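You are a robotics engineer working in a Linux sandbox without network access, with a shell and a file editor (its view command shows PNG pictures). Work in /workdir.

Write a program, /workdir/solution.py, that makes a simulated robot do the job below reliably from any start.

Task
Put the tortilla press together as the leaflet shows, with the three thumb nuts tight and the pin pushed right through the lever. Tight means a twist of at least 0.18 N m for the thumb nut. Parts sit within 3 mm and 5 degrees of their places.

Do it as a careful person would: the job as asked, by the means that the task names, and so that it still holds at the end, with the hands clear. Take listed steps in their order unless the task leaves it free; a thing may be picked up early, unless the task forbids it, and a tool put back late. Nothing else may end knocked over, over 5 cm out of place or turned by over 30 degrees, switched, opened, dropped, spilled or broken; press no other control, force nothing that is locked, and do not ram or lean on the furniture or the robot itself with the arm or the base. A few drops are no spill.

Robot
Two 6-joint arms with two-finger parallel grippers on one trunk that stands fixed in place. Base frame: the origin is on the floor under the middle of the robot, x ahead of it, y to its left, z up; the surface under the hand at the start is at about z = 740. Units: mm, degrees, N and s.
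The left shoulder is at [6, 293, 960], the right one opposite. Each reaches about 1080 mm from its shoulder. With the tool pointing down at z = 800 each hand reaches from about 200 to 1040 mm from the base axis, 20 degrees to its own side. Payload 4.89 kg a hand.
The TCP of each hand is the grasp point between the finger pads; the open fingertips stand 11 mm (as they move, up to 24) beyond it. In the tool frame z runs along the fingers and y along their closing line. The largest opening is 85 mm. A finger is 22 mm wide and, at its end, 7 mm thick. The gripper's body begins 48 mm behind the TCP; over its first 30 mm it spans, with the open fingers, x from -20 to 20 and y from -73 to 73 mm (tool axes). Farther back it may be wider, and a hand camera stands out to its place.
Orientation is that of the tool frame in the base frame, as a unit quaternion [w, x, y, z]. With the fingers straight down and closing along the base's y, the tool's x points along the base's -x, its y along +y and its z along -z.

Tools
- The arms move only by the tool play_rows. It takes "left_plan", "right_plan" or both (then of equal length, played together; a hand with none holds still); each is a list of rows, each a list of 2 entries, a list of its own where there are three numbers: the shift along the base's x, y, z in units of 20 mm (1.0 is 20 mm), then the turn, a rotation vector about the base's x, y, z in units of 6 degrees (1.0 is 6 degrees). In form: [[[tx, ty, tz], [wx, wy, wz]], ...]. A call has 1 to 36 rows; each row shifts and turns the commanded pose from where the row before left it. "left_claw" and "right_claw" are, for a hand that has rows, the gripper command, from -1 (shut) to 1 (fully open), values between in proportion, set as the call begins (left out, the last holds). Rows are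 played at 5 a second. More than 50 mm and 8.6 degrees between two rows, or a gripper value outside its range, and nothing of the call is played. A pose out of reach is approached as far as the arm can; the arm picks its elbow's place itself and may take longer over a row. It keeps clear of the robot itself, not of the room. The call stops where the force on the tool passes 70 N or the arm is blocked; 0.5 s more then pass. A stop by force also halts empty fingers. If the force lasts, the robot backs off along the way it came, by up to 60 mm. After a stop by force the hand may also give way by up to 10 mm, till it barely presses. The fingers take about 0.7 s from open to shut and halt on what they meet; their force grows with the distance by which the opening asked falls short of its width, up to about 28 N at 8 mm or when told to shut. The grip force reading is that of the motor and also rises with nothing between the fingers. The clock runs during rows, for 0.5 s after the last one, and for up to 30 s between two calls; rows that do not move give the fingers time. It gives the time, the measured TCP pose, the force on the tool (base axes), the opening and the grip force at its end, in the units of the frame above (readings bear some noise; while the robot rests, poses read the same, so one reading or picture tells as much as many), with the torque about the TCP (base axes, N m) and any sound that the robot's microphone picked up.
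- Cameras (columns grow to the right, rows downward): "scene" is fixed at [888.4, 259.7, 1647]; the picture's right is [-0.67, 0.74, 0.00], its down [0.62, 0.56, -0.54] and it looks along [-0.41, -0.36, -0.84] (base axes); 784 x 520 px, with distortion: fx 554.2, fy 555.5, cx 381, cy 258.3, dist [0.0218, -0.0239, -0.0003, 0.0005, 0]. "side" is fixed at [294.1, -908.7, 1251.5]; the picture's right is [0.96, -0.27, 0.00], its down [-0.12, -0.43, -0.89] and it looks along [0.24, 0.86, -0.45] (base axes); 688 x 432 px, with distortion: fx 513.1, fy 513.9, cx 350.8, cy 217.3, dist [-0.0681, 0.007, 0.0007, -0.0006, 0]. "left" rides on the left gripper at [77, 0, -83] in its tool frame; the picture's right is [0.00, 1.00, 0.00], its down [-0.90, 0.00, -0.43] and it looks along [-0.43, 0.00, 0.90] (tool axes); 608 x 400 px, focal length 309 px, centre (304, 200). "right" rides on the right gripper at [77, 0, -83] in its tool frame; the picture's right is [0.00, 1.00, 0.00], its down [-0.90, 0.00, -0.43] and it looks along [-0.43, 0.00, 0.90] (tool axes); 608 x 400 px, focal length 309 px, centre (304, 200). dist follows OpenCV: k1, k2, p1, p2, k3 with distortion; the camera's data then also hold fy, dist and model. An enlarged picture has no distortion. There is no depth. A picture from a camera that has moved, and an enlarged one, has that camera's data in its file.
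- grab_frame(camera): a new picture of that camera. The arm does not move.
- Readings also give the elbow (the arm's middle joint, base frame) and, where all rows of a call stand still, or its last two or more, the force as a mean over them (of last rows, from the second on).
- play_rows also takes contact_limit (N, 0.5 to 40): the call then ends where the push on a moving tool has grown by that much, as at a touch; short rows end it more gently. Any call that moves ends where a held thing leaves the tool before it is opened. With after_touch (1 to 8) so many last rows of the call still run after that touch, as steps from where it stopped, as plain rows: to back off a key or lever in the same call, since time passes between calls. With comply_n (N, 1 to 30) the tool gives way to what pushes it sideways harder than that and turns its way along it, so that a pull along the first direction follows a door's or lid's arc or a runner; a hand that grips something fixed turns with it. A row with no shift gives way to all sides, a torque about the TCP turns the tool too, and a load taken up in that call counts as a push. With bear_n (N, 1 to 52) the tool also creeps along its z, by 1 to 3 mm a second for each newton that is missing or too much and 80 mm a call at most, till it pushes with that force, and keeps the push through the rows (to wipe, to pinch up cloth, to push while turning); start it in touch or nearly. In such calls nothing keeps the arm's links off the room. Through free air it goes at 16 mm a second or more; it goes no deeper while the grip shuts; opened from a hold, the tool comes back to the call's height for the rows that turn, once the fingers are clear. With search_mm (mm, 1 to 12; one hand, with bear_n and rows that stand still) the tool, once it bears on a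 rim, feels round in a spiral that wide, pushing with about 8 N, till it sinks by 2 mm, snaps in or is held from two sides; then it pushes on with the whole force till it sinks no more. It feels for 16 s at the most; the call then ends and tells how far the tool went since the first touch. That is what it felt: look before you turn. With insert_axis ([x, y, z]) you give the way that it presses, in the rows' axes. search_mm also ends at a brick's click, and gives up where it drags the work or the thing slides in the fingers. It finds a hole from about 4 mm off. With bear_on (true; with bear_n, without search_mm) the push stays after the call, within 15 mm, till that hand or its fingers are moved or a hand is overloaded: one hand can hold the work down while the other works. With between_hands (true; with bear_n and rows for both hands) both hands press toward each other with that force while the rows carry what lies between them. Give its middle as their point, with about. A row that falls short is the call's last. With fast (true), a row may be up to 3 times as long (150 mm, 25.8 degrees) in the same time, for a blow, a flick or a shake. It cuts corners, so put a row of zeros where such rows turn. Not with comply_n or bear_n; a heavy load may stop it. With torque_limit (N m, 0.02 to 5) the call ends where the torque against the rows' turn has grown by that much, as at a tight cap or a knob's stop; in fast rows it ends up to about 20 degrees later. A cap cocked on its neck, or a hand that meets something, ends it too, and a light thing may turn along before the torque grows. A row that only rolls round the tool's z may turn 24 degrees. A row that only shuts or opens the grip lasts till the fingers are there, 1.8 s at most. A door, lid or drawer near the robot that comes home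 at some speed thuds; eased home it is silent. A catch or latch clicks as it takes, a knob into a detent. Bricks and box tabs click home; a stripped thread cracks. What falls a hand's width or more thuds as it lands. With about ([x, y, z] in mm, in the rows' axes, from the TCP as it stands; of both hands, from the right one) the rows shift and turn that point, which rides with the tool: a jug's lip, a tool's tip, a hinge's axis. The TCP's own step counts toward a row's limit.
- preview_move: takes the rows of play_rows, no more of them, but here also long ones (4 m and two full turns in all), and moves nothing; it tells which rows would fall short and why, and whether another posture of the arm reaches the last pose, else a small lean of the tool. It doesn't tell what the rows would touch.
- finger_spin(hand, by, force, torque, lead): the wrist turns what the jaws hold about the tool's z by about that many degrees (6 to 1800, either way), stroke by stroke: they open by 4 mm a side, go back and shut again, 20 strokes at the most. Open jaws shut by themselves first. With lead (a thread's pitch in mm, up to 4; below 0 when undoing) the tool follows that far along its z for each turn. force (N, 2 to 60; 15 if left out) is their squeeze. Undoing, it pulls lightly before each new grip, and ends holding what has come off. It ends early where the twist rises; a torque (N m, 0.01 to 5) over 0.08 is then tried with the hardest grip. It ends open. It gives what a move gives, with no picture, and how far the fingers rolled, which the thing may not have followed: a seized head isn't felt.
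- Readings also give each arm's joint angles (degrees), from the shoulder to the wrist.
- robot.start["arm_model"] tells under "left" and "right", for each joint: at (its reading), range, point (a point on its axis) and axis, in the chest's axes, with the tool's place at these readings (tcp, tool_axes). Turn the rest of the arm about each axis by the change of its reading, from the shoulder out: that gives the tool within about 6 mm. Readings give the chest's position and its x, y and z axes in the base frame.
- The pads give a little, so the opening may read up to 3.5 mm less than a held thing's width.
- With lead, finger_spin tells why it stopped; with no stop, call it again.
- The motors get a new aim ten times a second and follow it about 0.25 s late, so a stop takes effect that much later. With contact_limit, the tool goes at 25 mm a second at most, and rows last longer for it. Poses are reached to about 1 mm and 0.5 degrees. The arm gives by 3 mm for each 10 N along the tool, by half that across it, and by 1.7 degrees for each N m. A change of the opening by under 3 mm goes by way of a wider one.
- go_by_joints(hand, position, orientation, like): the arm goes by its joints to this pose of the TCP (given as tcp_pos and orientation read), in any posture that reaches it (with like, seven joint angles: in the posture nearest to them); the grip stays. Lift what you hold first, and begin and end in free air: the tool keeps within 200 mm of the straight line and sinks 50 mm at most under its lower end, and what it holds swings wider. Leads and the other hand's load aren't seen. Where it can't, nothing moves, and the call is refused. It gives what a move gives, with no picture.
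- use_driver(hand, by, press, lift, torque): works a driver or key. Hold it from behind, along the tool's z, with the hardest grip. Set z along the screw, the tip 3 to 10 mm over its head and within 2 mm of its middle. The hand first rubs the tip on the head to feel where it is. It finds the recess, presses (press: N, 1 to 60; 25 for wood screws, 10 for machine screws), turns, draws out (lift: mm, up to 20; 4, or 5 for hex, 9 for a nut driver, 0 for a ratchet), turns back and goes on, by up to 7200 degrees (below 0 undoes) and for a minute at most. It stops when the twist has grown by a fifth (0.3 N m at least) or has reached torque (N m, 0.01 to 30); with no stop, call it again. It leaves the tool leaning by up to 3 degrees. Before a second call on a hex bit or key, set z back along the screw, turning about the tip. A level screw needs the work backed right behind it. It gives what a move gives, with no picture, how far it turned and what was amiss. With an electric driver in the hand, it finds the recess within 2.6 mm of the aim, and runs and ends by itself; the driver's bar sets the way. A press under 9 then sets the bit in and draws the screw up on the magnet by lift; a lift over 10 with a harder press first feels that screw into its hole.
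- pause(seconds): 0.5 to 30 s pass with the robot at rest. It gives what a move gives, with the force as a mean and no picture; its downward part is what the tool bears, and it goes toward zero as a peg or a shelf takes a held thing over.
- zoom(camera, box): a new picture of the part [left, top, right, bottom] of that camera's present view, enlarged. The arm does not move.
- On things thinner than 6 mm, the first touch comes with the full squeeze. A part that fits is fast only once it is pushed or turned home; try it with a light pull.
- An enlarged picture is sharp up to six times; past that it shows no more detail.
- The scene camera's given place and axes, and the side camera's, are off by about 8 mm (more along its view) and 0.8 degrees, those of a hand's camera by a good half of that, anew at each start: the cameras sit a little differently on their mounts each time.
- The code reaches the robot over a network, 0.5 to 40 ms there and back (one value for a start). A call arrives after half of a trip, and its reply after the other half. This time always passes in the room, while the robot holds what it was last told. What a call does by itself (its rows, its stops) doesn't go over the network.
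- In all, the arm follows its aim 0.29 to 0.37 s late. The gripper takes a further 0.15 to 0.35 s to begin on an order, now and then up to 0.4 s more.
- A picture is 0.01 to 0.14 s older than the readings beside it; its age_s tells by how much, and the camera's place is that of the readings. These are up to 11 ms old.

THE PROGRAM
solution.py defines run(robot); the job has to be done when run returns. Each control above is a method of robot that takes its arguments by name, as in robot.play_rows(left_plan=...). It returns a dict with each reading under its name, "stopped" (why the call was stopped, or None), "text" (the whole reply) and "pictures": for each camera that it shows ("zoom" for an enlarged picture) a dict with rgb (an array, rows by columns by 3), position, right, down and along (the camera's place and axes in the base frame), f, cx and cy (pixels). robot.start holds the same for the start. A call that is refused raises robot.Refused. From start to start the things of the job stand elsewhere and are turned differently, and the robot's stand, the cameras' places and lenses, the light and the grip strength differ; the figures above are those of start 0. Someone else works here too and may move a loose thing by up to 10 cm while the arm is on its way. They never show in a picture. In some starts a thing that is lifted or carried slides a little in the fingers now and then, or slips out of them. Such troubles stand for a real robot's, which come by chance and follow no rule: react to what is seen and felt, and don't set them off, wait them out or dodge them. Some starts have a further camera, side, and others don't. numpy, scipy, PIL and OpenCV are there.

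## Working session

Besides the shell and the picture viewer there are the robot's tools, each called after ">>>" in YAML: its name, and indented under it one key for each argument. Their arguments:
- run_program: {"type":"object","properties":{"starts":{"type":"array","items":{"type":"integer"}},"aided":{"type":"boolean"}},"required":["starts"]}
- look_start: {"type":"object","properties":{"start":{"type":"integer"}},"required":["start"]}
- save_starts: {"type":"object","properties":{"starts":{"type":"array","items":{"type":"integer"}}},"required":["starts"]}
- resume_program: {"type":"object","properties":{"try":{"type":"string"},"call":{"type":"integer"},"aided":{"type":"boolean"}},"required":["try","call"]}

Start 0 reads:
clock: 0.0
left_tcp_pos: [557.1, 62.5, 1030.4]
left_orientation: [0.0, 0.0, 1.0, 0.0]
left_contact_force: [-0.2, -0.9, -0.2]
left_torque: [-0.07, -0.02, -0.01]
left_finger_gap: 84.8
left_gripper_force: 0.2
left_joint angles: [23.1, 16.1, 0.0, 88.1, 104.2, 90.0, 23.1]
left_elbow: [163.6, 366.0, 1369.3]
right_tcp_pos: [623.8, -384.8, 1029.2]
right_orientation: [0.0, -0.001, 1.0, -0.001]
right_contact_force: [0.4, 0.3, -0.7]
right_torque: [0.05, 0.01, -0.01]
right_finger_gap: 85.2
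right_gripper_force: 0.0
right_joint angles: [-10.1, 9.7, 0.0, 96.3, 106.0, 90.1, -10.2]
right_elbow: [130.4, -426.6, 1379.8]
chest position: [-0.0, 0.0, 959.9]
chest axes: [[1.0, 0.0004, 0.0], [-0.0004, 1.0, 0.0], [0.0, 0.0, 1.0]]
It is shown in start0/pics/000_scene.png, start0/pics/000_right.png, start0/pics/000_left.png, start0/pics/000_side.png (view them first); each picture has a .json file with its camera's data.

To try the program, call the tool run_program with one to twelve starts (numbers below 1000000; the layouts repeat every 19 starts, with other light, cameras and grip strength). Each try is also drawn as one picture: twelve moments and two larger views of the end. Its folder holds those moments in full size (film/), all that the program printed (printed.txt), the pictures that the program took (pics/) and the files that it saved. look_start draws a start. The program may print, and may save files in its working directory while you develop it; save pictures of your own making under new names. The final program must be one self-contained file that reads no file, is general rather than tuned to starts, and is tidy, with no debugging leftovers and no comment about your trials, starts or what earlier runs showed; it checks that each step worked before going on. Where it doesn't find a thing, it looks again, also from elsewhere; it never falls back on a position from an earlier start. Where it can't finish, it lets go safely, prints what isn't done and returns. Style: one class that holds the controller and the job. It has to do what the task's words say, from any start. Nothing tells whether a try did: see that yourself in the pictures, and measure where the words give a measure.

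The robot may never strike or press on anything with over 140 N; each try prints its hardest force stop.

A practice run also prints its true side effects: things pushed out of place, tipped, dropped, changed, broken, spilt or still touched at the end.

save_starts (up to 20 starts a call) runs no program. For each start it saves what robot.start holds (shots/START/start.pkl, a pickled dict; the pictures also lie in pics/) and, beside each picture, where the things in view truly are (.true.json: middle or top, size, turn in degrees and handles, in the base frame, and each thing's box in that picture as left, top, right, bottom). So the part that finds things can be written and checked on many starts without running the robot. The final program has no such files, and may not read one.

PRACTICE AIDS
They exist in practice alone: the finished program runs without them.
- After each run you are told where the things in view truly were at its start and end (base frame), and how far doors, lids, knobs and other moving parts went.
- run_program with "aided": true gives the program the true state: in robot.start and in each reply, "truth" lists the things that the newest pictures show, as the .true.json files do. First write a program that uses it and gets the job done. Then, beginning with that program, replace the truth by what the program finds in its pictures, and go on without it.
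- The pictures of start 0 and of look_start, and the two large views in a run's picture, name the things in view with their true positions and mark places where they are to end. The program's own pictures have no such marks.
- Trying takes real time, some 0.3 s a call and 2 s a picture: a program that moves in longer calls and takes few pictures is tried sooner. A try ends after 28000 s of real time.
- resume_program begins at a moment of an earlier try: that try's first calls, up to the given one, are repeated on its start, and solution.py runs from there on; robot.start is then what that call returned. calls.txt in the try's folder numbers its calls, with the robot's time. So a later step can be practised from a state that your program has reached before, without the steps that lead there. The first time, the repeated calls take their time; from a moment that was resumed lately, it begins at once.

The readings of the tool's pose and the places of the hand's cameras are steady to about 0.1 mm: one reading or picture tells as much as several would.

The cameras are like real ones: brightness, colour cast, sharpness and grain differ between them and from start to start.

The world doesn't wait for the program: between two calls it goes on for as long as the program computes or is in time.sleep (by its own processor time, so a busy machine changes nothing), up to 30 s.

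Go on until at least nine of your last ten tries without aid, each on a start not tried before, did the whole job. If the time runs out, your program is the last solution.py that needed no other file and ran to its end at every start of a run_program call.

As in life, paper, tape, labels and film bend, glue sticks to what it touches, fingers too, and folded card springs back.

```bash
cd /workdir; ls -laR . | head -50; for f in start0/pics/*.json; do echo $f; cat $f; echo; done; nproc; free -g; python3 -V
```

```text
.:
total 16
drwxr-xr-x  4 agent agent 4096 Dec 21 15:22 .
drwxr-xr-x 22 root  root  4096 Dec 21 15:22 ..
drwxr-xr-x  2 agent agent 4096 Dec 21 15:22 pics
drwxr-xr-x  3 agent agent 4096 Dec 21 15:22 start0

./pics:
total 8
drwxr-xr-x 2 agent agent 4096 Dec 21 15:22 .
drwxr-xr-x 4 agent agent 4096 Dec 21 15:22 ..

./start0:
total 12
drwxr-xr-x 3 agent agent 4096 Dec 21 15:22 .
drwxr-xr-x 4 agent agent 4096 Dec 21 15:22 ..
drwxr-xr-x 2 agent agent 4096 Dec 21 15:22 pics

./start0/pics:
total 1548
drwxr-xr-x 2 agent agent   4096 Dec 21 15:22 .
drwxr-xr-x 3 agent agent   4096 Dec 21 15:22 ..
-rw-r--r-- 1 agent agent    188 Jan  1  1970 000_left.json
-rw-r--r-- 1 agent agent 291187 Jan  1  1970 000_left.png
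-rw-r--r-- 1 agent agent    196 Jan  1  1970 000_right.json
-rw-r--r-- 1 agent agent 292790 Jan  1  1970 000_right.png
-rw-r--r-- 1 agent agent    273 Jan  1  1970 000_scene.json
-rw-r--r-- 1 agent agent 595828 Jan  1  1970 000_scene.png
-rw-r--r-- 1 agent agent    275 Jan  1  1970 000_side.json
-rw-r--r-- 1 agent agent 369719 Jan  1  1970 000_side.png
start0/pics/000_left.json
{"position": [479.7, 62.8, 1114.9], "right": [-0.0006, 1.0, 0.0001], "down": [0.9028, 0.0005, 0.43], "along": [0.43, 0.0003, -0.9028], "f": 308.7, "cx": 304.0, "cy": 200.0, "age_s": 0.034}
start0/pics/000_right.json
{"position": [547.0, -385.6, 1112.2], "right": [-0.0011, 1.0, -0.0018], "down": [0.9027, 0.0017, 0.4303], "along": [0.4303, -0.0011, -0.9027], "f": 308.7, "cx": 304.0, "cy": 200.0, "age_s": 0.045}
start0/pics/000_scene.json
{"position": [888.4, 259.7, 1647.0], "right": [-0.6682, 0.744, 0.0], "down": [0.6239, 0.5603, -0.5448], "along": [-0.4053, -0.364, -0.8386], "f": 554.2, "cx": 381.0, "cy": 258.3, "fy": 555.5, "dist": [0.0218, -0.0239, -0.0003, 0.0005, 0], "model": "radial", "age_s": 0.082}
start0/pics/000_side.json
{"position": [294.1, -908.7, 1251.5], "right": [0.9622, -0.2723, 0.0], "down": [-0.1216, -0.4299, -0.8946], "along": [0.2436, 0.8608, -0.4468], "f": 513.1, "cx": 350.8, "cy": 217.3, "fy": 513.9, "dist": [-0.0681, 0.007, 0.0007, -0.0006, 0], "model": "radial", "age_s": 0.069}
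2
               total        used        free      shared  buff/cache   available
Mem:               3           0           3           0           0           3
Swap:              0           0           0
Python 3.13.15
```

View /workdir/start0/pics/000_scene.png

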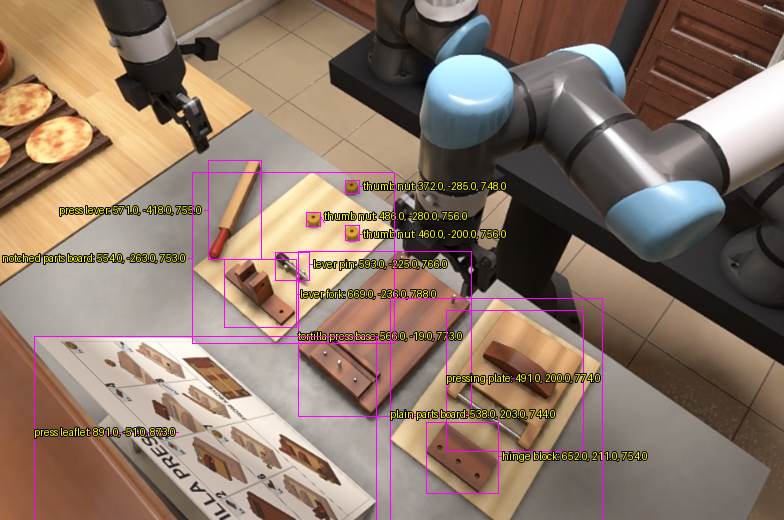

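View /workdir/start0/pics/000_right.png

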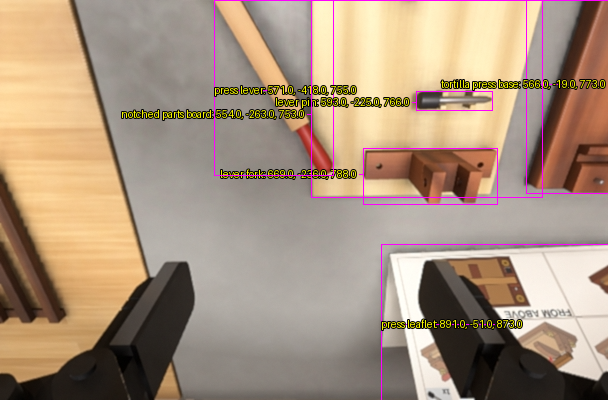

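View /workdir/start0/pics/000_left.png

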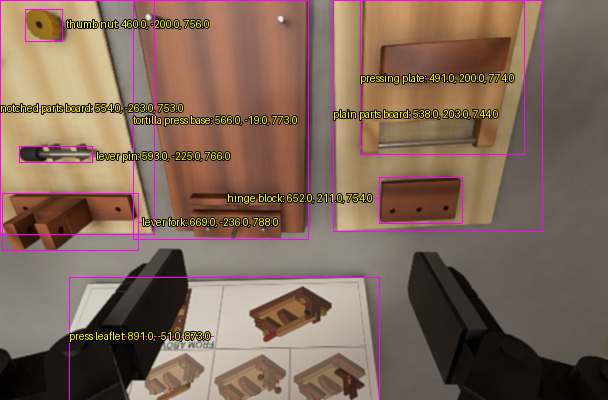

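View /workdir/start0/pics/000_side.png

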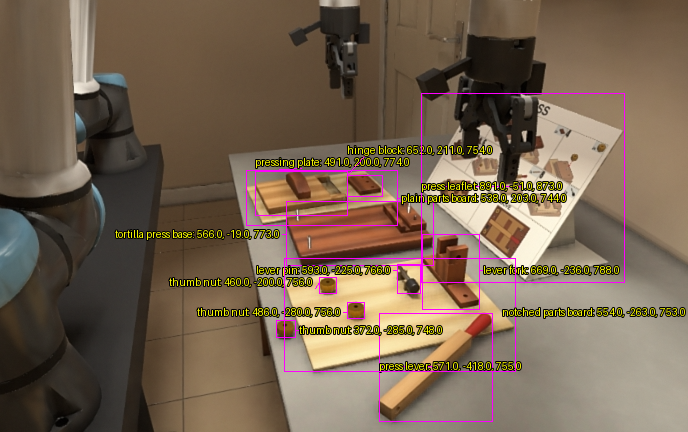

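>>> save_starts:
  starts: [0,1,2,3,4,5,6,7,8,9,10,11,12,13,14,15,16,17,18]

```text
shots/0: start.pkl, pics/000_scene.true.json, pics/000_right.true.json, pics/000_left.true.json, pics/000_side.true.json
shots/1: start.pkl, pics/000_scene.true.json, pics/000_right.true.json, pics/000_left.true.json, pics/000_side.true.json
shots/2: start.pkl, pics/000_scene.true.json, pics/000_right.true.json, pics/000_left.true.json, pics/000_side.true.json
shots/3: start.pkl, pics/000_scene.true.json, pics/000_right.true.json, pics/000_left.true.json, pics/000_side.true.json
shots/4: start.pkl, pics/000_scene.true.json, pics/000_right.true.json, pics/000_left.true.json, pics/000_side.true.json
shots/5: start.pkl, pics/000_scene.true.json, pics/000_right.true.json, pics/000_left.true.json, pics/000_side.true.json
shots/6: start.pkl, pics/000_scene.true.json, pics/000_right.true.json, pics/000_left.true.json, pics/000_side.true.json
shots/7: start.pkl, pics/000_scene.true.json, pics/000_right.true.json, pics/000_left.true.json, pics/000_side.true.json
shots/8: start.pkl, pics/000_scene.true.json, pics/000_right.true.json, pics/000_left.true.json, pics/000_side.true.json
shots/9: start.pkl, pics/000_scene.true.json, pics/000_right.true.json, pics/000_left.true.json, pics/000_side.true.json
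shots/10: start.pkl, pics/000_scene.true.json, pics/000_right.true.json, pics/000_left.true.json, pics/000_side.true.json
shots/11: start.pkl, pics/000_scene.true.json, pics/000_right.true.json, pics/000_left.true.json, pics/000_side.true.json
shots/12: start.pkl, pics/000_scene.true.json, pics/000_right.true.json, pics/000_left.true.json, pics/000_side.true.json
shots/13: start.pkl, pics/000_scene.true.json, pics/000_right.true.json, pics/000_left.true.json, pics/000_side.true.json
shots/14: start.pkl, pics/000_scene.true.json, pics/000_right.true.json, pics/000_left.true.json, pics/000_side.true.json
shots/15: start.pkl, pics/000_scene.true.json, pics/000_right.true.json, pics/000_left.true.json, pics/000_side.true.json
shots/16: start.pkl, pics/000_scene.true.json, pics/000_right.true.json, pics/000_left.true.json, pics/000_side.true.json
shots/17: start.pkl, pics/000_scene.true.json, pics/000_right.true.json, pics/000_left.true.json, pics/000_side.true.json
shots/18: start.pkl, pics/000_scene.true.json, pics/000_right.true.json, pics/000_left.true.json, pics/000_side.true.json
```

```bash
cd /workdir; ls shots/0 shots/0/pics; cat shots/0/pics/000_scene.true.json; echo; python3 -c "
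import pickle
d=pickle.load(open('shots/0/start.pkl','rb'))
for k,v in d.items():
    if k=='pictures':
        for c,p in v.items(): print(c,{a:(b if a!='rgb' else b.shape) for a,b in p.items()})
    else: print(k,repr(v))
"; pip list 2>/dev/null
```

```text
shots/0:
pics
start.pkl

shots/0/pics:
000_left.json
000_left.png
000_left.true.json
000_right.json
000_right.png
000_right.true.json
000_scene.json
000_scene.png
000_scene.true.json
000_side.json
000_side.png
000_side.true.json
{"time_s": 0.0, "things": [{"name": "tortilla press base", "centre": [566.0, -19.0, 773.0], "size": [170.0, 265.0, 67.0], "yaw": -90.0, "tilt": 0, "foot_top_z": [740.0, 807.0], "box": [298, 251, 471, 416]}, {"name": "pressing plate", "centre": [491.0, 200.0, 774.0], "size": [152.0, 187.0, 53.0], "yaw": -86.0, "tilt": 0, "foot_top_z": [748.0, 801.0], "box": [446, 310, 583, 451]}, {"name": "hinge block", "centre": [652.0, 211.0, 754.0], "size": [96.0, 55.0, 12.0], "yaw": -86.0, "tilt": 0, "foot_top_z": [748.0, 760.0], "box": [426, 422, 498, 493]}, {"name": "lever fork", "centre": [669.0, -236.0, 788.0], "size": [152.0, 34.0, 80.0], "yaw": -89.0, "tilt": 0, "foot_top_z": [748.0, 828.0], "box": [224, 259, 296, 327]}, {"name": "press lever", "centre": [571.0, -418.0, 755.0], "size": [22.0, 246.0, 22.0], "yaw": -60.0, "tilt": 2, "foot_top_z": [740.0, 770.0], "box": [208, 160, 261, 259]}, {"name": "lever pin", "centre": [593.0, -225.0, 766.0], "size": [19.0, 19.0, 78.0], "yaw": -179.0, "tilt": 90, "foot_top_z": [754.0, 777.0], "box": [275, 252, 309, 280]}, {"name": "thumb nut", "centre": [460.0, -200.0, 756.0], "size": [28.0, 28.0, 17.0], "yaw": 162.0, "tilt": 0, "foot_top_z": [748.0, 765.0], "box": [345, 225, 359, 240]}, {"name": "thumb nut", "centre": [486.0, -280.0, 756.0], "size": [28.0, 28.0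, 17.0], "yaw": 7.0, "tilt": 0, "foot_top_z": [748.0, 765.0], "box": [306, 212, 320, 226]}, {"name": "thumb nut", "centre": [372.0, -285.0, 748.0], "size": [28.0, 28.0, 17.0], "yaw": -75.0, "tilt": 0, "foot_top_z": [740.0, 757.0], "box": [345, 180, 359, 193]}, {"name": "notched parts board", "centre": [554.0, -263.0, 753.0], "size": [230.0, 320.0, 27.0], "yaw": -89.0, "tilt": 0, "foot_top_z": [740.0, 767.0], "box": [192, 172, 394, 343]}, {"name": "plain parts board", "centre": [538.0, 203.0, 744.0], "size": [210.0, 320.0, 8.0], "yaw": -86.0, "tilt": 0, "foot_top_z": [740.0, 748.0], "box": [390, 298, 602, 529]}, {"name": "press leaflet", "centre": [891.0, -51.0, 873.0], "size": [420.0, 193.0, 265.0], "yaw": -87.0, "tilt": 0, "foot_top_z": [740.0, 1005.0], "box": [34, 336, 376, 528]}]}
stopped None
text 'clock: 0.0\nleft_tcp_pos: [557.1, 62.5, 1030.4]\nleft_orientation: [0.0, 0.0, 1.0, 0.0]\nleft_contact_force: [-0.2, -0.9, -0.2]\nleft_torque: [-0.07, -0.02, -0.01]\nleft_finger_gap: 84.8\nleft_gripper_force: 0.2\nleft_joint angles: [23.1, 16.1, 0.0, 88.1, 104.2, 90.0, 23.1]\nleft_elbow: [163.6, 366.0, 1369.3]\nright_tcp_pos: [623.8, -384.8, 1029.2]\nright_orientation: [0.0, -0.001, 1.0, -0.001]\nright_contact_force: [0.4, 0.3, -0.7]\nright_torque: [0.05, 0.01, -0.01]\nright_finger_gap: 85.2\nright_gripper_force: 0.0\nright_joint angles: [-10.1, 9.7, 0.0, 96.3, 106.0, 90.1, -10.2]\nright_elbow: [130.4, -426.6, 1379.8]\nchest position: [-0.0, 0.0, 959.9]\nchest axes: [[1.0, 0.0004, 0.0], [-0.0004, 1.0, 0.0], [0.0, 0.0, 1.0]]'
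clock 0.0
left_tcp_pos [557.1, 62.5, 1030.4]
left_orientation [0.0, 0.0, 1.0, 0.0]
left_contact_force [-0.2, -0.9, -0.2]
left_torque [-0.07, -0.02, -0.01]
left_finger_gap 84.8
left_gripper_force 0.2
left_joint angles [23.1, 16.1, 0.0, 88.1, 104.2, 90.0, 23.1]
left_elbow [163.6, 366.0, 1369.3]
right_tcp_pos [623.8, -384.8, 1029.2]
right_orientation [0.0, -0.001, 1.0, -0.001]
right_contact_force [0.4, 0.3, -0.7]
right_torque [0.05, 0.01, -0.01]
right_finger_gap 85.2
right_gripper_force 0.0
right_joint angles [-10.1, 9.7, 0.0, 96.3, 106.0, 90.1, -10.2]
right_elbow [130.4, -426.6, 1379.8]
chest position [-0.0, 0.0, 959.9]
chest axes [[1.0, 0.0004, 0.0], [-0.0004, 1.0, 0.0], [0.0, 0.0, 1.0]]
scene {'position': array([ 888.4,  259.7, 1647. ]), 'right': array([-0.6682,  0.744 ,  0.    ]), 'down': array([ 0.6239,  0.5603, -0.5448]), 'along': array([-0.4053, -0.364 , -0.8386]), 'f': 554.2, 'cx': 381.0, 'cy': 258.3, 'fy': 555.5, 'dist': array([ 0.0218, -0.0239, -0.0003,  0.0005,  0.    ]), 'model': 'radial', 'age_s': 0.082, 'rgb': (520, 784, 3)}
right {'position': array([ 547. , -385.6, 1112.2]), 'right': array([-0.0011,  1.    , -0.0018]), 'down': array([0.9027, 0.0017, 0.4303]), 'along': array([ 0.4303, -0.0011, -0.9027]), 'f': 308.7, 'cx': 304.0, 'cy': 200.0, 'age_s': 0.045, 'rgb': (400, 608, 3)}
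left {'position': array([ 479.7,   62.8, 1114.9]), 'right': array([-6.e-04,  1.e+00,  1.e-04]), 'down': array([9.028e-01, 5.000e-04, 4.300e-01]), 'along': array([ 4.300e-01,  3.000e-04, -9.028e-01]), 'f': 308.7, 'cx': 304.0, 'cy': 200.0, 'age_s': 0.034, 'rgb': (400, 608, 3)}
side {'position': array([ 294.1, -908.7, 1251.5]), 'right': array([ 0.9622, -0.2723,  0.    ]), 'down': array([-0.1216, -0.4299, -0.8946]), 'along': array([ 0.2436,  0.8608, -0.4468]), 'f': 513.1, 'cx': 350.8, 'cy': 217.3, 'fy': 513.9, 'dist': array([-0.0681,  0.007 ,  0.0007, -0.0006,  0.    ]), 'model': 'radial', 'age_s': 0.069, 'rgb': (432, 688, 3)}
arm_model {'left': {'at': [23.12, 16.06, 0.0, 88.12, 104.17, 89.99, 23.14], 'range': [[-170.0, 170.0], [-95.0, 112.0], [0.0, 0.0], [2.0, 164.0], [-66.0, 273.0], [-170.0, 170.0], [-175.0, 175.0]], 'point': [[60.0, 420.0, 0.0], [5.8, 293.1, 0.0], [5.8, 293.1, 0.0], [165.4, 367.4, 408.4], [514.9, 218.2, 312.4], [465.1, 101.4, 312.4], [557.0, 62.1, 212.4]], 'axis': [[0.0, 0.0, -1.0], [0.3926, 0.9197, 0.0], [0.0, 0.0, 0.0], [0.3926, 0.9197, 0.0], [-0.3926, -0.9197, 0.0], [0.9197, -0.3926, -0.0001], [0.0001, 0.0001, 1.0]], 'slides': [False, False, False, False, False, False, False], 'tcp': [557.0, 62.1, 70.4], 'tool_axes': [[-1.0, -0.0003, 0.0001], [-0.0003, 1.0, -0.0001], [-0.0001, -0.0001, -1.0]]}, 'right': {'at': [-10.12, 9.69, 0.0, 96.28, 106.01, 90.11, -10.16], 'range': [[-170.0, 170.0], [-95.0, 112.0], [0.0, 0.0], [2.0, 164.0], [-66.0, 273.0], [-170.0, 170.0], [-175.0, 175.0]], 'point': [[60.0, -420.0, 0.0], [84.3, -284.2, 0.0], [84.3, -284.2, 0.0], [131.7, -425.7, 418.9], [502.7, -491.9, 311.1], [525.0, -366.9, 311.1], [623.5, -384.7, 211.2]], 'axis': [[0.0, 0.0, 1.0], [0.1757, 0.9844, 0.0], [0.0, 0.0, 0.0], [0.1757, 0.9844, 0.0], [-0.1757, -0.9844, 0.0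], [-0.9844, 0.1757, -0.0008], [0.0004, -0.002, -1.0]], 'slides': [False, False, False, False, False, False, False], 'tcp': [623.5, -384.9, 69.1], 'tool_axes': [[-1.0, -0.0007, -0.0004], [-0.0007, 1.0, -0.002], [0.0004, -0.002, -1.0]]}}
```

```bash
cd /workdir; python3 -c "
import pickle,json,glob
for s in range(19):
    d=pickle.load(open(f'shots/{s}/start.pkl','rb'))
    print('==',s,list(d['pictures']),d['left_tcp_pos'],d['right_tcp_pos'],d['chest position'],d['chest axes'][0], d['left_orientation'],d['right_orientation'])
    th={}
    for f in glob.glob(f'shots/{s}/pics/*.true.json'):
        for t in json.load(open(f))['things']:
            th[(t['name'],tuple(t['centre']))]=t
    for k,t in sorted(th.items()):
        print('   ',t['name'],t['centre'],t['size'],t['yaw'],t['tilt'],t['foot_top_z'], {a:b for a,b in t.items() if a not in('name','centre','size','yaw','tilt','foot_top_z','box')} or '')
"; python3 -c "
import cv2,scipy,numpy,PIL;print(cv2.__version__,scipy.__version__,numpy.__version__,PIL.__version__)
import importlib
for m in ['matplotlib','mujoco','skimage','torch','numba','sklearn']:
    try: importlib.import_module(m);print(m)
    except Exception as e: print('no',m)"
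```

```text
== 0 ['scene', 'right', 'left', 'side'] [557.1, 62.5, 1030.4] [623.8, -384.8, 1029.2] [-0.0, 0.0, 959.9] [1.0, 0.0004, 0.0] [0.0, 0.0, 1.0, 0.0] [0.0, -0.001, 1.0, -0.001]
    hinge block [652.0, 211.0, 754.0] [96.0, 55.0, 12.0] -86.0 0 [748.0, 760.0] 
    lever fork [669.0, -236.0, 788.0] [152.0, 34.0, 80.0] -89.0 0 [748.0, 828.0] 
    lever pin [593.0, -225.0, 766.0] [19.0, 19.0, 78.0] -179.0 90 [754.0, 777.0] 
    notched parts board [554.0, -263.0, 753.0] [230.0, 320.0, 27.0] -89.0 0 [740.0, 767.0] 
    plain parts board [538.0, 203.0, 744.0] [210.0, 320.0, 8.0] -86.0 0 [740.0, 748.0] 
    press leaflet [891.0, -51.0, 873.0] [420.0, 193.0, 265.0] -87.0 0 [740.0, 1005.0] 
    press lever [571.0, -418.0, 755.0] [22.0, 246.0, 22.0] -60.0 2 [740.0, 770.0] 
    pressing plate [491.0, 200.0, 774.0] [152.0, 187.0, 53.0] -86.0 0 [748.0, 801.0] 
    thumb nut [372.0, -285.0, 748.0] [28.0, 28.0, 17.0] -75.0 0 [740.0, 757.0] 
    thumb nut [460.0, -200.0, 756.0] [28.0, 28.0, 17.0] 162.0 0 [748.0, 765.0] 
    thumb nut [486.0, -280.0, 756.0] [28.0, 28.0, 17.0] 7.0 0 [748.0, 765.0] 
    tortilla press base [566.0, -19.0, 773.0] [170.0, 265.0, 67.0] -90.0 0 [740.0, 807.0] 
== 1 ['scene', 'right', 'left', 'side'] [546.1, 126.6, 1068.2] [603.1, -480.2, 1028.5] [0.0, 0.1, 960.0] [1.0, 0.0004, 0.0] [0.0, -0.001, 1.0, 0.0] [0.0, 0.0, 1.0, 0.0]
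    hinge block [591.0, 203.0, 754.0] [96.0, 55.0, 12.0] -92.0 0 [748.0, 760.0] 
    lever fork [620.0, -270.0, 788.0] [152.0, 34.0, 80.0] -96.0 0 [748.0, 828.0] 
    lever pin [546.0, -250.0, 766.0] [19.0, 19.0, 78.0] 174.0 90 [754.0, 777.0] 
    notched parts board [503.0, -283.0, 753.0] [230.0, 320.0, 27.0] -96.0 0 [740.0, 767.0] 
    plain parts board [476.0, 206.0, 744.0] [210.0, 320.0, 8.0] -92.0 0 [740.0, 748.0] 
    press leaflet [823.0, -67.0, 873.0] [420.0, 193.0, 265.0] -99.0 0 [740.0, 1005.0] 
    press lever [496.0, -371.0, 759.0] [22.0, 246.0, 22.0] -96.0 0 [748.0, 770.0] 
    pressing plate [429.0, 208.0, 774.0] [152.0, 187.0, 53.0] -92.0 0 [748.0, 801.0] 
    thumb nut [420.0, -250.0, 756.0] [28.0, 28.0, 17.0] 27.0 0 [748.0, 765.0] 
    thumb nut [476.0, -205.0, 756.0] [28.0, 28.0, 17.0] 84.0 0 [748.0, 765.0] 
    thumb nut [517.0, -321.0, 756.0] [28.0, 28.0, 17.0] -80.0 0 [748.0, 765.0] 
    tortilla press base [499.0, -22.0, 773.0] [170.0, 265.0, 67.0] -91.0 0 [740.0, 807.0] 
== 2 ['scene', 'right', 'left', 'side'] [542.7, 139.8, 1078.5] [508.1, -368.4, 1028.6] [0.1, -0.1, 960.0] [1.0, 0.0004, 0.0] [0.0, -0.001, 1.0, 0.0] [0.0, 0.0, 1.0, 0.0]
    hinge block [609.0, 258.0, 754.0] [96.0, 55.0, 12.0] -88.0 0 [748.0, 760.0] 
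    lever fork [616.0, -195.0, 788.0] [152.0, 34.0, 80.0] -90.0 0 [748.0, 828.0] 
    lever pin [540.0, -183.0, 766.0] [19.0, 19.0, 78.0] -180.0 90 [754.0, 777.0] 
    notched parts board [501.0, -220.0, 753.0] [230.0, 320.0, 27.0] -90.0 0 [740.0, 767.0] 
    plain parts board [494.0, 254.0, 744.0] [210.0, 320.0, 8.0] -88.0 0 [740.0, 748.0] 
    press leaflet [817.0, -36.0, 873.0] [420.0, 193.0, 265.0] -99.0 0 [740.0, 1005.0] 
    press lever [548.0, -396.0, 751.0] [22.0, 246.0, 22.0] -100.0 0 [740.0, 762.0] 
    pressing plate [447.0, 253.0, 774.0] [152.0, 187.0, 53.0] -88.0 0 [748.0, 801.0] 
    thumb nut [358.0, -204.0, 756.0] [28.0, 28.0, 17.0] -85.0 0 [748.0, 765.0] 
    thumb nut [424.0, -234.0, 756.0] [28.0, 28.0, 17.0] -105.0 0 [748.0, 765.0] 
    thumb nut [494.0, -115.0, 756.0] [28.0, 28.0, 17.0] 7.0 0 [748.0, 765.0] 
    tortilla press base [493.0, 16.0, 773.0] [170.0, 265.0, 67.0] -91.0 0 [740.0, 807.0] 
== 3 ['scene', 'right', 'left', 'side'] [664.7, 216.3, 1027.9] [600.8, -267.6, 1004.0] [0.0, 0.1, 960.0] [1.0, 0.0, 0.0] [0.0, 0.0, 1.0, 0.0] [0.0, 0.0, 1.0, 0.0]
    hinge block [766.0, 270.0, 754.0] [96.0, 55.0, 12.0] -90.0 0 [748.0, 760.0] 
    lever fork [785.0, -200.0, 788.0] [152.0, 34.0, 80.0] 74.0 0 [748.0, 828.0] 
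    lever pin [686.0, -206.0, 766.0] [19.0, 19.0, 78.0] -176.0 90 [754.0, 777.0] 
    notched parts board [650.0, -246.0, 753.0] [230.0, 320.0, 27.0] -86.0 0 [740.0, 767.0] 
    plain parts board [651.0, 270.0, 744.0] [210.0, 320.0, 8.0] -90.0 0 [740.0, 748.0] 
    press leaflet [987.0, -16.0, 873.0] [420.0, 193.0, 265.0] -82.0 0 [740.0, 1005.0] 
    press lever [658.0, -334.0, 759.0] [22.0, 246.0, 22.0] -86.0 0 [748.0, 770.0] 
    pressing plate [604.0, 270.0, 774.0] [152.0, 187.0, 53.0] -90.0 0 [748.0, 801.0] 
    thumb nut [472.0, -224.0, 754.0] [28.0, 28.0, 17.0] 89.0 90 [736.0, 771.0] 
    thumb nut [517.0, -152.0, 756.0] [28.0, 28.0, 17.0] 111.0 0 [748.0, 765.0] 
    thumb nut [557.0, -258.0, 756.0] [28.0, 28.0, 17.0] 122.0 0 [748.0, 765.0] 
    tortilla press base [688.0, 38.0, 773.0] [170.0, 265.0, 67.0] -87.0 0 [740.0, 807.0] 
== 4 ['scene', 'right', 'left', 'side'] [527.7, 189.0, 1086.3] [510.7, -230.7, 1066.2] [-0.1, 0.1, 959.9] [1.0, 0.0, 0.0] [0.0, 0.0, 1.0, 0.0] [0.0, 0.0, 1.0, 0.0]
    hinge block [745.0, 263.0, 754.0] [96.0, 55.0, 12.0] -90.0 0 [748.0, 760.0] 
    lever fork [766.0, -146.0, 788.0] [152.0, 34.0, 80.0] -74.0 0 [748.0, 828.0] 
    lever pin [690.0, -183.0, 766.0] [19.0, 19.0, 78.0] -180.0 90 [754.0, 777.0] 
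    notched parts board [651.0, -220.0, 753.0] [230.0, 320.0, 27.0] -90.0 0 [740.0, 767.0] 
    plain parts board [630.0, 263.0, 744.0] [210.0, 320.0, 8.0] -90.0 0 [740.0, 748.0] 
    press lever [653.0, -308.0, 759.0] [22.0, 246.0, 22.0] -90.0 0 [748.0, 770.0] 
    pressing plate [584.0, 263.0, 774.0] [152.0, 187.0, 53.0] -90.0 0 [748.0, 801.0] 
    thumb nut [482.0, -177.0, 750.0] [28.0, 28.0, 17.0] -37.0 10 [738.0, 762.0] 
    thumb nut [624.0, -137.0, 756.0] [28.0, 28.0, 17.0] 48.0 0 [748.0, 765.0] 
    thumb nut [647.0, -256.0, 756.0] [28.0, 28.0, 17.0] -84.0 0 [748.0, 765.0] 
    tortilla press base [629.0, 44.0, 773.0] [170.0, 265.0, 67.0] -87.0 0 [740.0, 807.0] 
== 5 ['scene', 'right', 'left', 'side'] [556.7, 63.9, 1038.8] [523.5, -326.0, 1028.0] [-0.1, 0.1, 959.8] [1.0, 0.0, 0.0] [0.0, 0.0, 1.0, 0.0] [0.0, 0.0, 1.0, 0.0]
    hinge block [766.0, 170.0, 754.0] [96.0, 55.0, 12.0] -90.0 0 [748.0, 760.0] 
    lever fork [878.0, -364.0, 757.0] [152.0, 34.0, 80.0] 96.0 90 [740.0, 774.0] 
    lever pin [690.0, -283.0, 766.0] [19.0, 19.0, 78.0] -180.0 90 [754.0, 777.0] 
    notched parts board [651.0, -320.0, 753.0] [230.0, 320.0, 27.0] -90.0 0 [740.0, 767.0] 
    plain parts board [651.0, 170.0, 744.0] [210.0, 320.0, 8.0] -90.0 0 [740.0, 748.0] 
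    press lever [653.0, -408.0, 759.0] [22.0, 246.0, 22.0] -90.0 0 [748.0, 770.0] 
    pressing plate [604.0, 170.0, 774.0] [152.0, 187.0, 53.0] -90.0 0 [748.0, 801.0] 
    thumb nut [529.0, -258.0, 756.0] [28.0, 28.0, 17.0] 14.0 0 [748.0, 765.0] 
    thumb nut [597.0, -310.0, 756.0] [28.0, 28.0, 17.0] 161.0 0 [748.0, 765.0] 
    thumb nut [630.0, -231.0, 756.0] [28.0, 28.0, 17.0] -107.0 0 [748.0, 765.0] 
    tortilla press base [706.0, -50.0, 773.0] [170.0, 265.0, 67.0] -92.0 0 [740.0, 807.0] 
== 6 ['scene', 'right', 'left', 'side'] [544.3, 133.4, 1090.0] [570.1, -443.3, 1010.4] [0.1, 0.1, 960.0] [1.0, 0.0, 0.0] [0.0, 0.0, 1.0, 0.0] [0.0, 0.0, 1.0, 0.0]
    hinge block [716.0, 220.0, 754.0] [96.0, 55.0, 12.0] -90.0 0 [748.0, 760.0] 
    lever fork [767.0, -276.0, 788.0] [152.0, 34.0, 80.0] -176.0 0 [748.0, 828.0] 
    lever pin [659.0, -227.0, 766.0] [19.0, 19.0, 78.0] 177.0 90 [754.0, 777.0] 
    notched parts board [617.0, -262.0, 753.0] [230.0, 320.0, 27.0] -93.0 0 [740.0, 767.0] 
    plain parts board [601.0, 220.0, 744.0] [210.0, 320.0, 8.0] -90.0 0 [740.0, 748.0] 
    press lever [598.0, -355.0, 759.0] [22.0, 246.0, 22.0] -92.0 0 [748.0, 770.0] 
    pressing plate [554.0, 220.0, 774.0] [152.0, 187.0, 53.0] -90.0 0 [748.0, 801.0] 
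    thumb nut [418.0, -290.0, 748.0] [28.0, 28.0, 17.0] 40.0 0 [740.0, 757.0] 
    thumb nut [558.0, -198.0, 756.0] [28.0, 28.0, 17.0] 56.0 0 [748.0, 765.0] 
    thumb nut [598.0, -293.0, 756.0] [28.0, 28.0, 17.0] 155.0 0 [748.0, 765.0] 
    tortilla press base [620.0, -17.0, 773.0] [170.0, 265.0, 67.0] 80.0 0 [740.0, 807.0] 
== 7 ['scene', 'right', 'left', 'side'] [609.3, 28.4, 987.8] [661.0, -437.6, 1081.2] [0.1, 0.2, 960.0] [1.0, 0.0, 0.0] [0.0, 0.0, 1.0, 0.0] [0.0, 0.0, 1.0, 0.0]
    hinge block [649.0, 61.0, 751.0] [96.0, 55.0, 12.0] -120.0 5 [740.0, 761.0] 
    lever fork [617.0, -242.0, 788.0] [152.0, 34.0, 80.0] -89.0 0 [748.0, 828.0] 
    lever pin [541.0, -231.0, 766.0] [19.0, 19.0, 78.0] -179.0 90 [754.0, 777.0] 
    notched parts board [502.0, -268.0, 753.0] [230.0, 320.0, 27.0] -89.0 0 [740.0, 767.0] 
    plain parts board [501.0, 208.0, 744.0] [210.0, 320.0, 8.0] -90.0 0 [740.0, 748.0] 
    press leaflet [840.0, -37.0, 873.0] [420.0, 193.0, 265.0] -91.0 0 [740.0, 1005.0] 
    press lever [428.0, -362.0, 759.0] [22.0, 246.0, 22.0] -85.0 0 [748.0, 770.0] 
    pressing plate [454.0, 208.0, 774.0] [152.0, 187.0, 53.0] -90.0 0 [748.0, 801.0] 
    thumb nut [380.0, -251.0, 756.0] [28.0, 28.0, 17.0] 134.0 0 [748.0, 765.0] 
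    thumb nut [452.0, -296.0, 756.0] [28.0, 28.0, 17.0] 158.0 0 [748.0, 765.0] 
    thumb nut [496.0, -189.0, 756.0] [28.0, 28.0, 17.0] -45.0 0 [748.0, 765.0] 
    tortilla press base [452.0, -2.0, 773.0] [170.0, 265.0, 67.0] -91.0 0 [740.0, 807.0] 
== 8 ['scene', 'right', 'left', 'side'] [553.3, 87.8, 1042.9] [576.5, -404.9, 1083.5] [-0.0, -0.1, 960.0] [1.0, 0.0, 0.0] [0.0, 0.0, 1.0, 0.0] [0.0, 0.0, 1.0, 0.0]
    hinge block [716.0, 170.0, 754.0] [96.0, 55.0, 12.0] -90.0 0 [748.0, 760.0] 
    lever fork [708.0, -258.0, 788.0] [152.0, 34.0, 80.0] -87.0 0 [748.0, 828.0] 
    lever pin [648.0, -279.0, 766.0] [19.0, 19.0, 78.0] 177.0 90 [754.0, 777.0] 
    notched parts board [606.0, -314.0, 753.0] [230.0, 320.0, 27.0] -93.0 0 [740.0, 767.0] 
    plain parts board [601.0, 170.0, 744.0] [210.0, 320.0, 8.0] -90.0 0 [740.0, 748.0] 
    press lever [549.0, -449.0, 754.0] [22.0, 246.0, 22.0] -100.0 12 [738.0, 770.0] 
    pressing plate [554.0, 170.0, 774.0] [152.0, 187.0, 53.0] -90.0 0 [748.0, 801.0] 
    thumb nut [472.0, -297.0, 756.0] [28.0, 28.0, 17.0] 105.0 0 [748.0, 765.0] 
    thumb nut [534.0, -335.0, 756.0] [28.0, 28.0, 17.0] 113.0 0 [748.0, 765.0] 
    thumb nut [550.0, -251.0, 756.0] [28.0, 28.0, 17.0] 56.0 0 [748.0, 765.0] 
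    tortilla press base [617.0, -71.0, 773.0] [170.0, 265.0, 67.0] 87.0 0 [740.0, 807.0] 
== 9 ['scene', 'right', 'left', 'side'] [626.9, 261.2, 1020.1] [545.8, -326.7, 1077.3] [0.1, -0.0, 959.8] [1.0, 0.0004, 0.0] [0.0, -0.001, 1.0, 0.0] [0.0, 0.0, 1.0, 0.0]
    hinge block [655.0, 311.0, 754.0] [96.0, 55.0, 12.0] -87.0 0 [748.0, 760.0] 
    lever fork [692.0, -233.0, 788.0] [152.0, 34.0, 80.0] 72.0 0 [748.0, 828.0] 
    lever pin [593.0, -139.0, 766.0] [19.0, 19.0, 78.0] -174.0 90 [754.0, 777.0] 
    notched parts board [558.0, -180.0, 753.0] [230.0, 320.0, 27.0] -84.0 0 [740.0, 767.0] 
    plain parts board [540.0, 304.0, 744.0] [210.0, 320.0, 8.0] -87.0 0 [740.0, 748.0] 
    press leaflet [905.0, 29.0, 873.0] [420.0, 193.0, 265.0] -94.0 0 [740.0, 1005.0] 
    press lever [533.0, -361.0, 755.0] [22.0, 246.0, 22.0] -116.0 4 [738.0, 771.0] 
    pressing plate [494.0, 301.0, 774.0] [152.0, 187.0, 53.0] -87.0 0 [748.0, 801.0] 
    thumb nut [416.0, -179.0, 756.0] [28.0, 28.0, 17.0] 63.0 0 [748.0, 765.0] 
    thumb nut [516.0, -109.0, 756.0] [28.0, 28.0, 17.0] 96.0 0 [748.0, 765.0] 
    thumb nut [545.0, -217.0, 756.0] [28.0, 28.0, 17.0] 145.0 0 [748.0, 765.0] 
    tortilla press base [619.0, 76.0, 773.0] [170.0, 265.0, 67.0] -89.0 0 [740.0, 807.0] 
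== 10 ['scene', 'right', 'left', 'side'] [512.8, 225.9, 1072.0] [608.1, -268.0, 999.7] [-0.1, 0.0, 960.0] [1.0, 0.0, 0.0] [0.0, 0.0, 1.0, 0.0] [0.0, 0.0, 1.0, 0.0]
    hinge block [710.0, 296.0, 754.0] [96.0, 55.0, 12.0] -90.0 0 [748.0, 760.0] 
    lever fork [723.0, -106.0, 788.0] [152.0, 34.0, 80.0] -70.0 0 [748.0, 828.0] 
    lever pin [650.0, -131.0, 766.0] [19.0, 19.0, 78.0] 179.0 90 [754.0, 777.0] 
    notched parts board [610.0, -167.0, 753.0] [230.0, 320.0, 27.0] -91.0 0 [740.0, 767.0] 
    plain parts board [595.0, 297.0, 744.0] [210.0, 320.0, 8.0] -90.0 0 [740.0, 748.0] 
    press lever [609.0, -255.0, 759.0] [22.0, 246.0, 22.0] -91.0 0 [748.0, 770.0] 
    pressing plate [548.0, 297.0, 774.0] [152.0, 187.0, 53.0] -90.0 0 [748.0, 801.0] 
    thumb nut [474.0, -141.0, 756.0] [28.0, 28.0, 17.0] 111.0 0 [748.0, 765.0] 
    thumb nut [514.0, -83.0, 756.0] [28.0, 28.0, 17.0] 79.0 0 [748.0, 765.0] 
    thumb nut [556.0, -205.0, 756.0] [28.0, 28.0, 17.0] -144.0 0 [748.0, 765.0] 
    tortilla press base [581.0, 80.0, 773.0] [170.0, 265.0, 67.0] -92.0 0 [740.0, 807.0] 
== 11 ['scene', 'right', 'left', 'side'] [684.5, 249.6, 994.9] [523.5, -199.9, 1045.2] [0.1, -0.0, 960.0] [1.0, 0.0, 0.0] [0.0, 0.0, 1.0, 0.0] [0.0, 0.0, 1.0, 0.0]
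    hinge block [766.0, 320.0, 754.0] [96.0, 55.0, 12.0] -90.0 0 [748.0, 760.0] 
    lever fork [764.0, -148.0, 788.0] [152.0, 34.0, 80.0] -87.0 0 [748.0, 828.0] 
    lever pin [688.0, -140.0, 766.0] [19.0, 19.0, 78.0] -177.0 90 [754.0, 777.0] 
    notched parts board [650.0, -179.0, 753.0] [230.0, 320.0, 27.0] -87.0 0 [740.0, 767.0] 
    plain parts board [651.0, 320.0, 744.0] [210.0, 320.0, 8.0] -90.0 0 [740.0, 748.0] 
    press leaflet [956.0, 29.0, 873.0] [420.0, 193.0, 265.0] -89.0 0 [740.0, 1005.0] 
    press lever [656.0, -267.0, 759.0] [22.0, 246.0, 22.0] -87.0 0 [748.0, 770.0] 
    pressing plate [604.0, 320.0, 774.0] [152.0, 187.0, 53.0] -90.0 0 [748.0, 801.0] 
    thumb nut [493.0, -170.0, 756.0] [28.0, 28.0, 17.0] -91.0 0 [748.0, 765.0] 
    thumb nut [600.0, -119.0, 756.0] [28.0, 28.0, 17.0] 115.0 0 [748.0, 765.0] 
    thumb nut [666.0, -217.0, 756.0] [28.0, 28.0, 17.0] -51.0 0 [748.0, 765.0] 
    tortilla press base [702.0, 61.0, 773.0] [170.0, 265.0, 67.0] 94.0 0 [740.0, 807.0] 
== 12 ['scene', 'right', 'left', 'side'] [557.5, 213.8, 992.7] [595.8, -280.5, 1024.5] [-0.0, 0.0, 959.8] [1.0, 0.0, 0.0] [0.0, 0.0, 1.0, 0.0] [0.0, 0.0, 1.0, 0.0]
    hinge block [710.0, 300.0, 754.0] [96.0, 55.0, 12.0] -88.0 0 [748.0, 760.0] 
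    lever fork [718.0, -148.0, 788.0] [152.0, 34.0, 80.0] -93.0 0 [748.0, 828.0] 
    lever pin [643.0, -132.0, 766.0] [19.0, 19.0, 78.0] 177.0 90 [754.0, 777.0] 
    notched parts board [602.0, -167.0, 753.0] [230.0, 320.0, 27.0] -93.0 0 [740.0, 767.0] 
    plain parts board [595.0, 296.0, 744.0] [210.0, 320.0, 8.0] -88.0 0 [740.0, 748.0] 
    press leaflet [900.0, 9.0, 873.0] [420.0, 193.0, 265.0] -91.0 0 [740.0, 1005.0] 
    press lever [612.0, -279.0, 759.0] [22.0, 246.0, 22.0] -79.0 0 [748.0, 770.0] 
    pressing plate [549.0, 294.0, 774.0] [152.0, 187.0, 53.0] -88.0 0 [748.0, 801.0] 
    thumb nut [460.0, -134.0, 756.0] [28.0, 28.0, 17.0] -81.0 0 [748.0, 765.0] 
    thumb nut [570.0, -72.0, 756.0] [28.0, 28.0, 17.0] -158.0 0 [748.0, 765.0] 
    thumb nut [613.0, -207.0, 756.0] [28.0, 28.0, 17.0] 27.0 0 [748.0, 765.0] 
    tortilla press base [595.0, 71.0, 773.0] [170.0, 265.0, 67.0] -88.0 0 [740.0, 807.0] 
== 13 ['scene', 'right', 'left', 'side'] [599.6, 164.1, 991.0] [549.9, -271.2, 988.2] [-0.0, -0.1, 959.9] [1.0, 0.0, 0.0] [0.0, 0.0, 1.0, 0.0] [0.0, 0.0, 1.0, 0.0]
    hinge block [698.0, 250.0, 754.0] [96.0, 55.0, 12.0] -89.0 0 [748.0, 760.0] 
    lever fork [719.0, -74.0, 777.0] [152.0, 34.0, 80.0] -175.0 55 [740.0, 814.0] 
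    lever pin [631.0, -189.0, 766.0] [19.0, 19.0, 78.0] -177.0 90 [754.0, 777.0] 
    notched parts board [594.0, -228.0, 753.0] [230.0, 320.0, 27.0] -87.0 0 [740.0, 767.0] 
    plain parts board [583.0, 248.0, 744.0] [210.0, 320.0, 8.0] -89.0 0 [740.0, 748.0] 
    press leaflet [955.0, -43.0, 873.0] [420.0, 193.0, 265.0] -84.0 0 [740.0, 1005.0] 
    press lever [600.0, -315.0, 759.0] [22.0, 246.0, 22.0] -87.0 0 [748.0, 770.0] 
    pressing plate [536.0, 247.0, 774.0] [152.0, 187.0, 53.0] -89.0 0 [748.0, 801.0] 
    thumb nut [468.0, -232.0, 756.0] [28.0, 28.0, 17.0] 3.0 0 [748.0, 765.0] 
    thumb nut [520.0, -248.0, 756.0] [28.0, 28.0, 17.0] -160.0 0 [748.0, 765.0] 
    thumb nut [523.0, -130.0, 756.0] [28.0, 28.0, 17.0] 7.0 0 [748.0, 765.0] 
    tortilla press base [573.0, 20.0, 773.0] [170.0, 265.0, 67.0] -89.0 0 [740.0, 807.0] 
== 14 ['scene', 'right', 'left', 'side'] [700.4, 247.0, 988.7] [519.4, -210.6, 1029.5] [-0.2, -0.0, 959.9] [1.0, 0.0, 0.0] [0.0, 0.0, 1.0, 0.0] [0.0, 0.0, 1.0, 0.0]
    hinge block [597.0, 299.0, 754.0] [96.0, 55.0, 12.0] -91.0 0 [748.0, 760.0] 
    lever fork [657.0, -125.0, 788.0] [152.0, 34.0, 80.0] 75.0 0 [748.0, 828.0] 
    lever pin [545.0, -131.0, 766.0] [19.0, 19.0, 78.0] 180.0 90 [754.0, 777.0] 
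    notched parts board [506.0, -168.0, 753.0] [230.0, 320.0, 27.0] -90.0 0 [740.0, 767.0] 
    plain parts board [482.0, 300.0, 744.0] [210.0, 320.0, 8.0] -91.0 0 [740.0, 748.0] 
    press leaflet [845.0, -34.0, 873.0] [420.0, 193.0, 265.0] -87.0 0 [740.0, 1005.0] 
    press lever [503.0, -394.0, 751.0] [22.0, 246.0, 22.0] 73.0 0 [740.0, 762.0] 
    pressing plate [435.0, 301.0, 774.0] [152.0, 187.0, 53.0] -91.0 0 [748.0, 801.0] 
    thumb nut [420.0, -135.0, 756.0] [28.0, 28.0, 17.0] -33.0 0 [748.0, 765.0] 
    thumb nut [486.0, -106.0, 756.0] [28.0, 28.0, 17.0] -179.0 0 [748.0, 765.0] 
    thumb nut [498.0, -171.0, 756.0] [28.0, 28.0, 17.0] -177.0 0 [748.0, 765.0] 
    tortilla press base [550.0, 68.0, 773.0] [170.0, 265.0, 67.0] -85.0 0 [740.0, 807.0] 
== 15 ['scene', 'right', 'left', 'side'] [558.1, 50.6, 1076.4] [633.8, -484.4, 1066.2] [-0.1, 0.1, 960.0] [1.0, 0.0, 0.0] [0.0, 0.0, 1.0, 0.0] [0.0, 0.0, 1.0, 0.0]
    hinge block [699.0, 168.0, 754.0] [96.0, 55.0, 12.0] -90.0 0 [748.0, 760.0] 
    lever fork [817.0, -351.0, 785.0] [152.0, 34.0, 80.0] -15.0 4 [740.0, 831.0] 
    lever pin [652.0, -294.0, 766.0] [19.0, 19.0, 78.0] -177.0 90 [754.0, 777.0] 
    notched parts board [615.0, -333.0, 753.0] [230.0, 320.0, 27.0] -87.0 0 [740.0, 767.0] 
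    plain parts board [584.0, 168.0, 744.0] [210.0, 320.0, 8.0] -90.0 0 [740.0, 748.0] 
    press lever [556.0, -439.0, 759.0] [22.0, 246.0, 22.0] 77.0 0 [748.0, 770.0] 
    pressing plate [538.0, 169.0, 774.0] [152.0, 187.0, 53.0] -90.0 0 [748.0, 801.0] 
    thumb nut [428.0, -269.0, 748.0] [28.0, 28.0, 17.0] -9.0 0 [740.0, 757.0] 
    thumb nut [474.0, -239.0, 756.0] [28.0, 28.0, 17.0] 149.0 0 [748.0, 765.0] 
    thumb nut [509.0, -338.0, 756.0] [28.0, 28.0, 17.0] -177.0 0 [748.0, 765.0] 
    tortilla press base [642.0, -62.0, 773.0] [170.0, 265.0, 67.0] -94.0 0 [740.0, 807.0] 
== 16 ['scene', 'right', 'left', 'side'] [570.8, 199.3, 1007.7] [531.7, -269.3, 1093.4] [0.0, 0.1, 960.1] [1.0, 0.0, 0.0] [0.0, 0.0, 1.0, 0.0] [0.0, 0.0, 1.0, 0.0]
    hinge block [544.0, 312.0, 754.0] [96.0, 55.0, 12.0] -86.0 0 [748.0, 760.0] 
    lever fork [506.0, -357.0, 780.0] [152.0, 34.0, 80.0] 172.0 0 [740.0, 820.0] 
    lever pin [490.0, -133.0, 766.0] [19.0, 19.0, 78.0] -180.0 90 [754.0, 777.0] 
    notched parts board [451.0, -170.0, 753.0] [230.0, 320.0, 27.0] -90.0 0 [740.0, 767.0] 
    plain parts board [429.0, 305.0, 744.0] [210.0, 320.0, 8.0] -86.0 0 [740.0, 748.0] 
    press leaflet [788.0, 17.0, 873.0] [420.0, 193.0, 265.0] -83.0 0 [740.0, 1005.0] 
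    press lever [453.0, -258.0, 759.0] [22.0, 246.0, 22.0] -90.0 0 [748.0, 770.0] 
    pressing plate [383.0, 302.0, 774.0] [152.0, 187.0, 53.0] -86.0 0 [748.0, 801.0] 
    thumb nut [351.0, -115.0, 756.0] [28.0, 28.0, 17.0] -88.0 0 [748.0, 765.0] 
    thumb nut [398.0, -82.0, 756.0] [28.0, 28.0, 17.0] -21.0 0 [748.0, 765.0] 
    thumb nut [399.0, -141.0, 756.0] [28.0, 28.0, 17.0] 122.0 0 [748.0, 765.0] 
    tortilla press base [436.0, 80.0, 773.0] [170.0, 265.0, 67.0] -88.0 0 [740.0, 807.0] 
== 17 ['scene', 'right', 'left', 'side'] [553.8, 86.0, 1073.6] [663.1, -369.5, 1029.3] [0.0, 0.0, 960.3] [1.0, 0.0004, 0.0] [0.0, 0.0, 1.0, 0.0] [0.0, -0.001, 1.0, -0.001]
    hinge block [593.0, 218.0, 754.0] [96.0, 55.0, 12.0] -89.0 0 [748.0, 760.0] 
    lever fork [630.0, -207.0, 788.0] [152.0, 34.0, 80.0] -112.0 0 [748.0, 828.0] 
    lever pin [537.0, -237.0, 766.0] [19.0, 19.0, 78.0] -179.0 90 [754.0, 777.0] 
    notched parts board [498.0, -274.0, 753.0] [230.0, 320.0, 27.0] -89.0 0 [740.0, 767.0] 
    plain parts board [478.0, 216.0, 744.0] [210.0, 320.0, 8.0] -89.0 0 [740.0, 748.0] 
    press leaflet [832.0, -67.0, 873.0] [420.0, 193.0, 265.0] -79.0 0 [740.0, 1005.0] 
    press lever [501.0, -362.0, 759.0] [22.0, 246.0, 22.0] -89.0 0 [748.0, 770.0] 
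    pressing plate [431.0, 214.0, 774.0] [152.0, 187.0, 53.0] -89.0 0 [748.0, 801.0] 
    thumb nut [348.0, -226.0, 756.0] [28.0, 28.0, 17.0] -100.0 0 [748.0, 765.0] 
    thumb nut [429.0, -311.0, 756.0] [28.0, 28.0, 17.0] -164.0 0 [748.0, 765.0] 
    thumb nut [462.0, -200.0, 756.0] [28.0, 28.0, 17.0] 91.0 0 [748.0, 765.0] 
    tortilla press base [491.0, -15.0, 773.0] [170.0, 265.0, 67.0] -90.0 0 [740.0, 807.0] 
== 18 ['scene', 'right', 'left', 'side'] [573.7, 210.4, 1047.2] [513.8, -328.4, 1074.3] [0.1, 0.1, 960.0] [1.0, 0.0, 0.0] [0.0, 0.0, 1.0, 0.0] [0.0, 0.0, 1.0, 0.0]
    hinge block [616.0, 270.0, 754.0] [96.0, 55.0, 12.0] -90.0 0 [748.0, 760.0] 
    lever fork [667.0, -223.0, 788.0] [152.0, 34.0, 80.0] -7.0 0 [748.0, 828.0] 
    lever pin [554.0, -186.0, 766.0] [19.0, 19.0, 78.0] -179.0 90 [754.0, 777.0] 
    notched parts board [516.0, -224.0, 753.0] [230.0, 320.0, 27.0] -89.0 0 [740.0, 767.0] 
    plain parts board [501.0, 270.0, 744.0] [210.0, 320.0, 8.0] -90.0 0 [740.0, 748.0] 
    press leaflet [818.0, 30.0, 873.0] [420.0, 193.0, 265.0] -91.0 0 [740.0, 1005.0] 
    press lever [451.0, -383.0, 756.0] [22.0, 246.0, 22.0] 127.0 5 [738.0, 773.0] 
    pressing plate [454.0, 270.0, 774.0] [152.0, 187.0, 53.0] -90.0 0 [748.0, 801.0] 
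    thumb nut [322.0, -204.0, 748.0] [28.0, 28.0, 17.0] -1.0 0 [740.0, 757.0] 
    thumb nut [446.0, -238.0, 756.0] [28.0, 28.0, 17.0] -115.0 0 [748.0, 765.0] 
    thumb nut [466.0, -126.0, 756.0] [28.0, 28.0, 17.0] -131.0 0 [748.0, 765.0] 
    tortilla press base [491.0, 25.0, 773.0] [170.0, 265.0, 67.0] -94.0 0 [740.0, 807.0] 
4.12.0 1.16.1 2.3.5 12.3.0
no matplotlib
mujoco
no skimage
no torch
no numba
no sklearn
```

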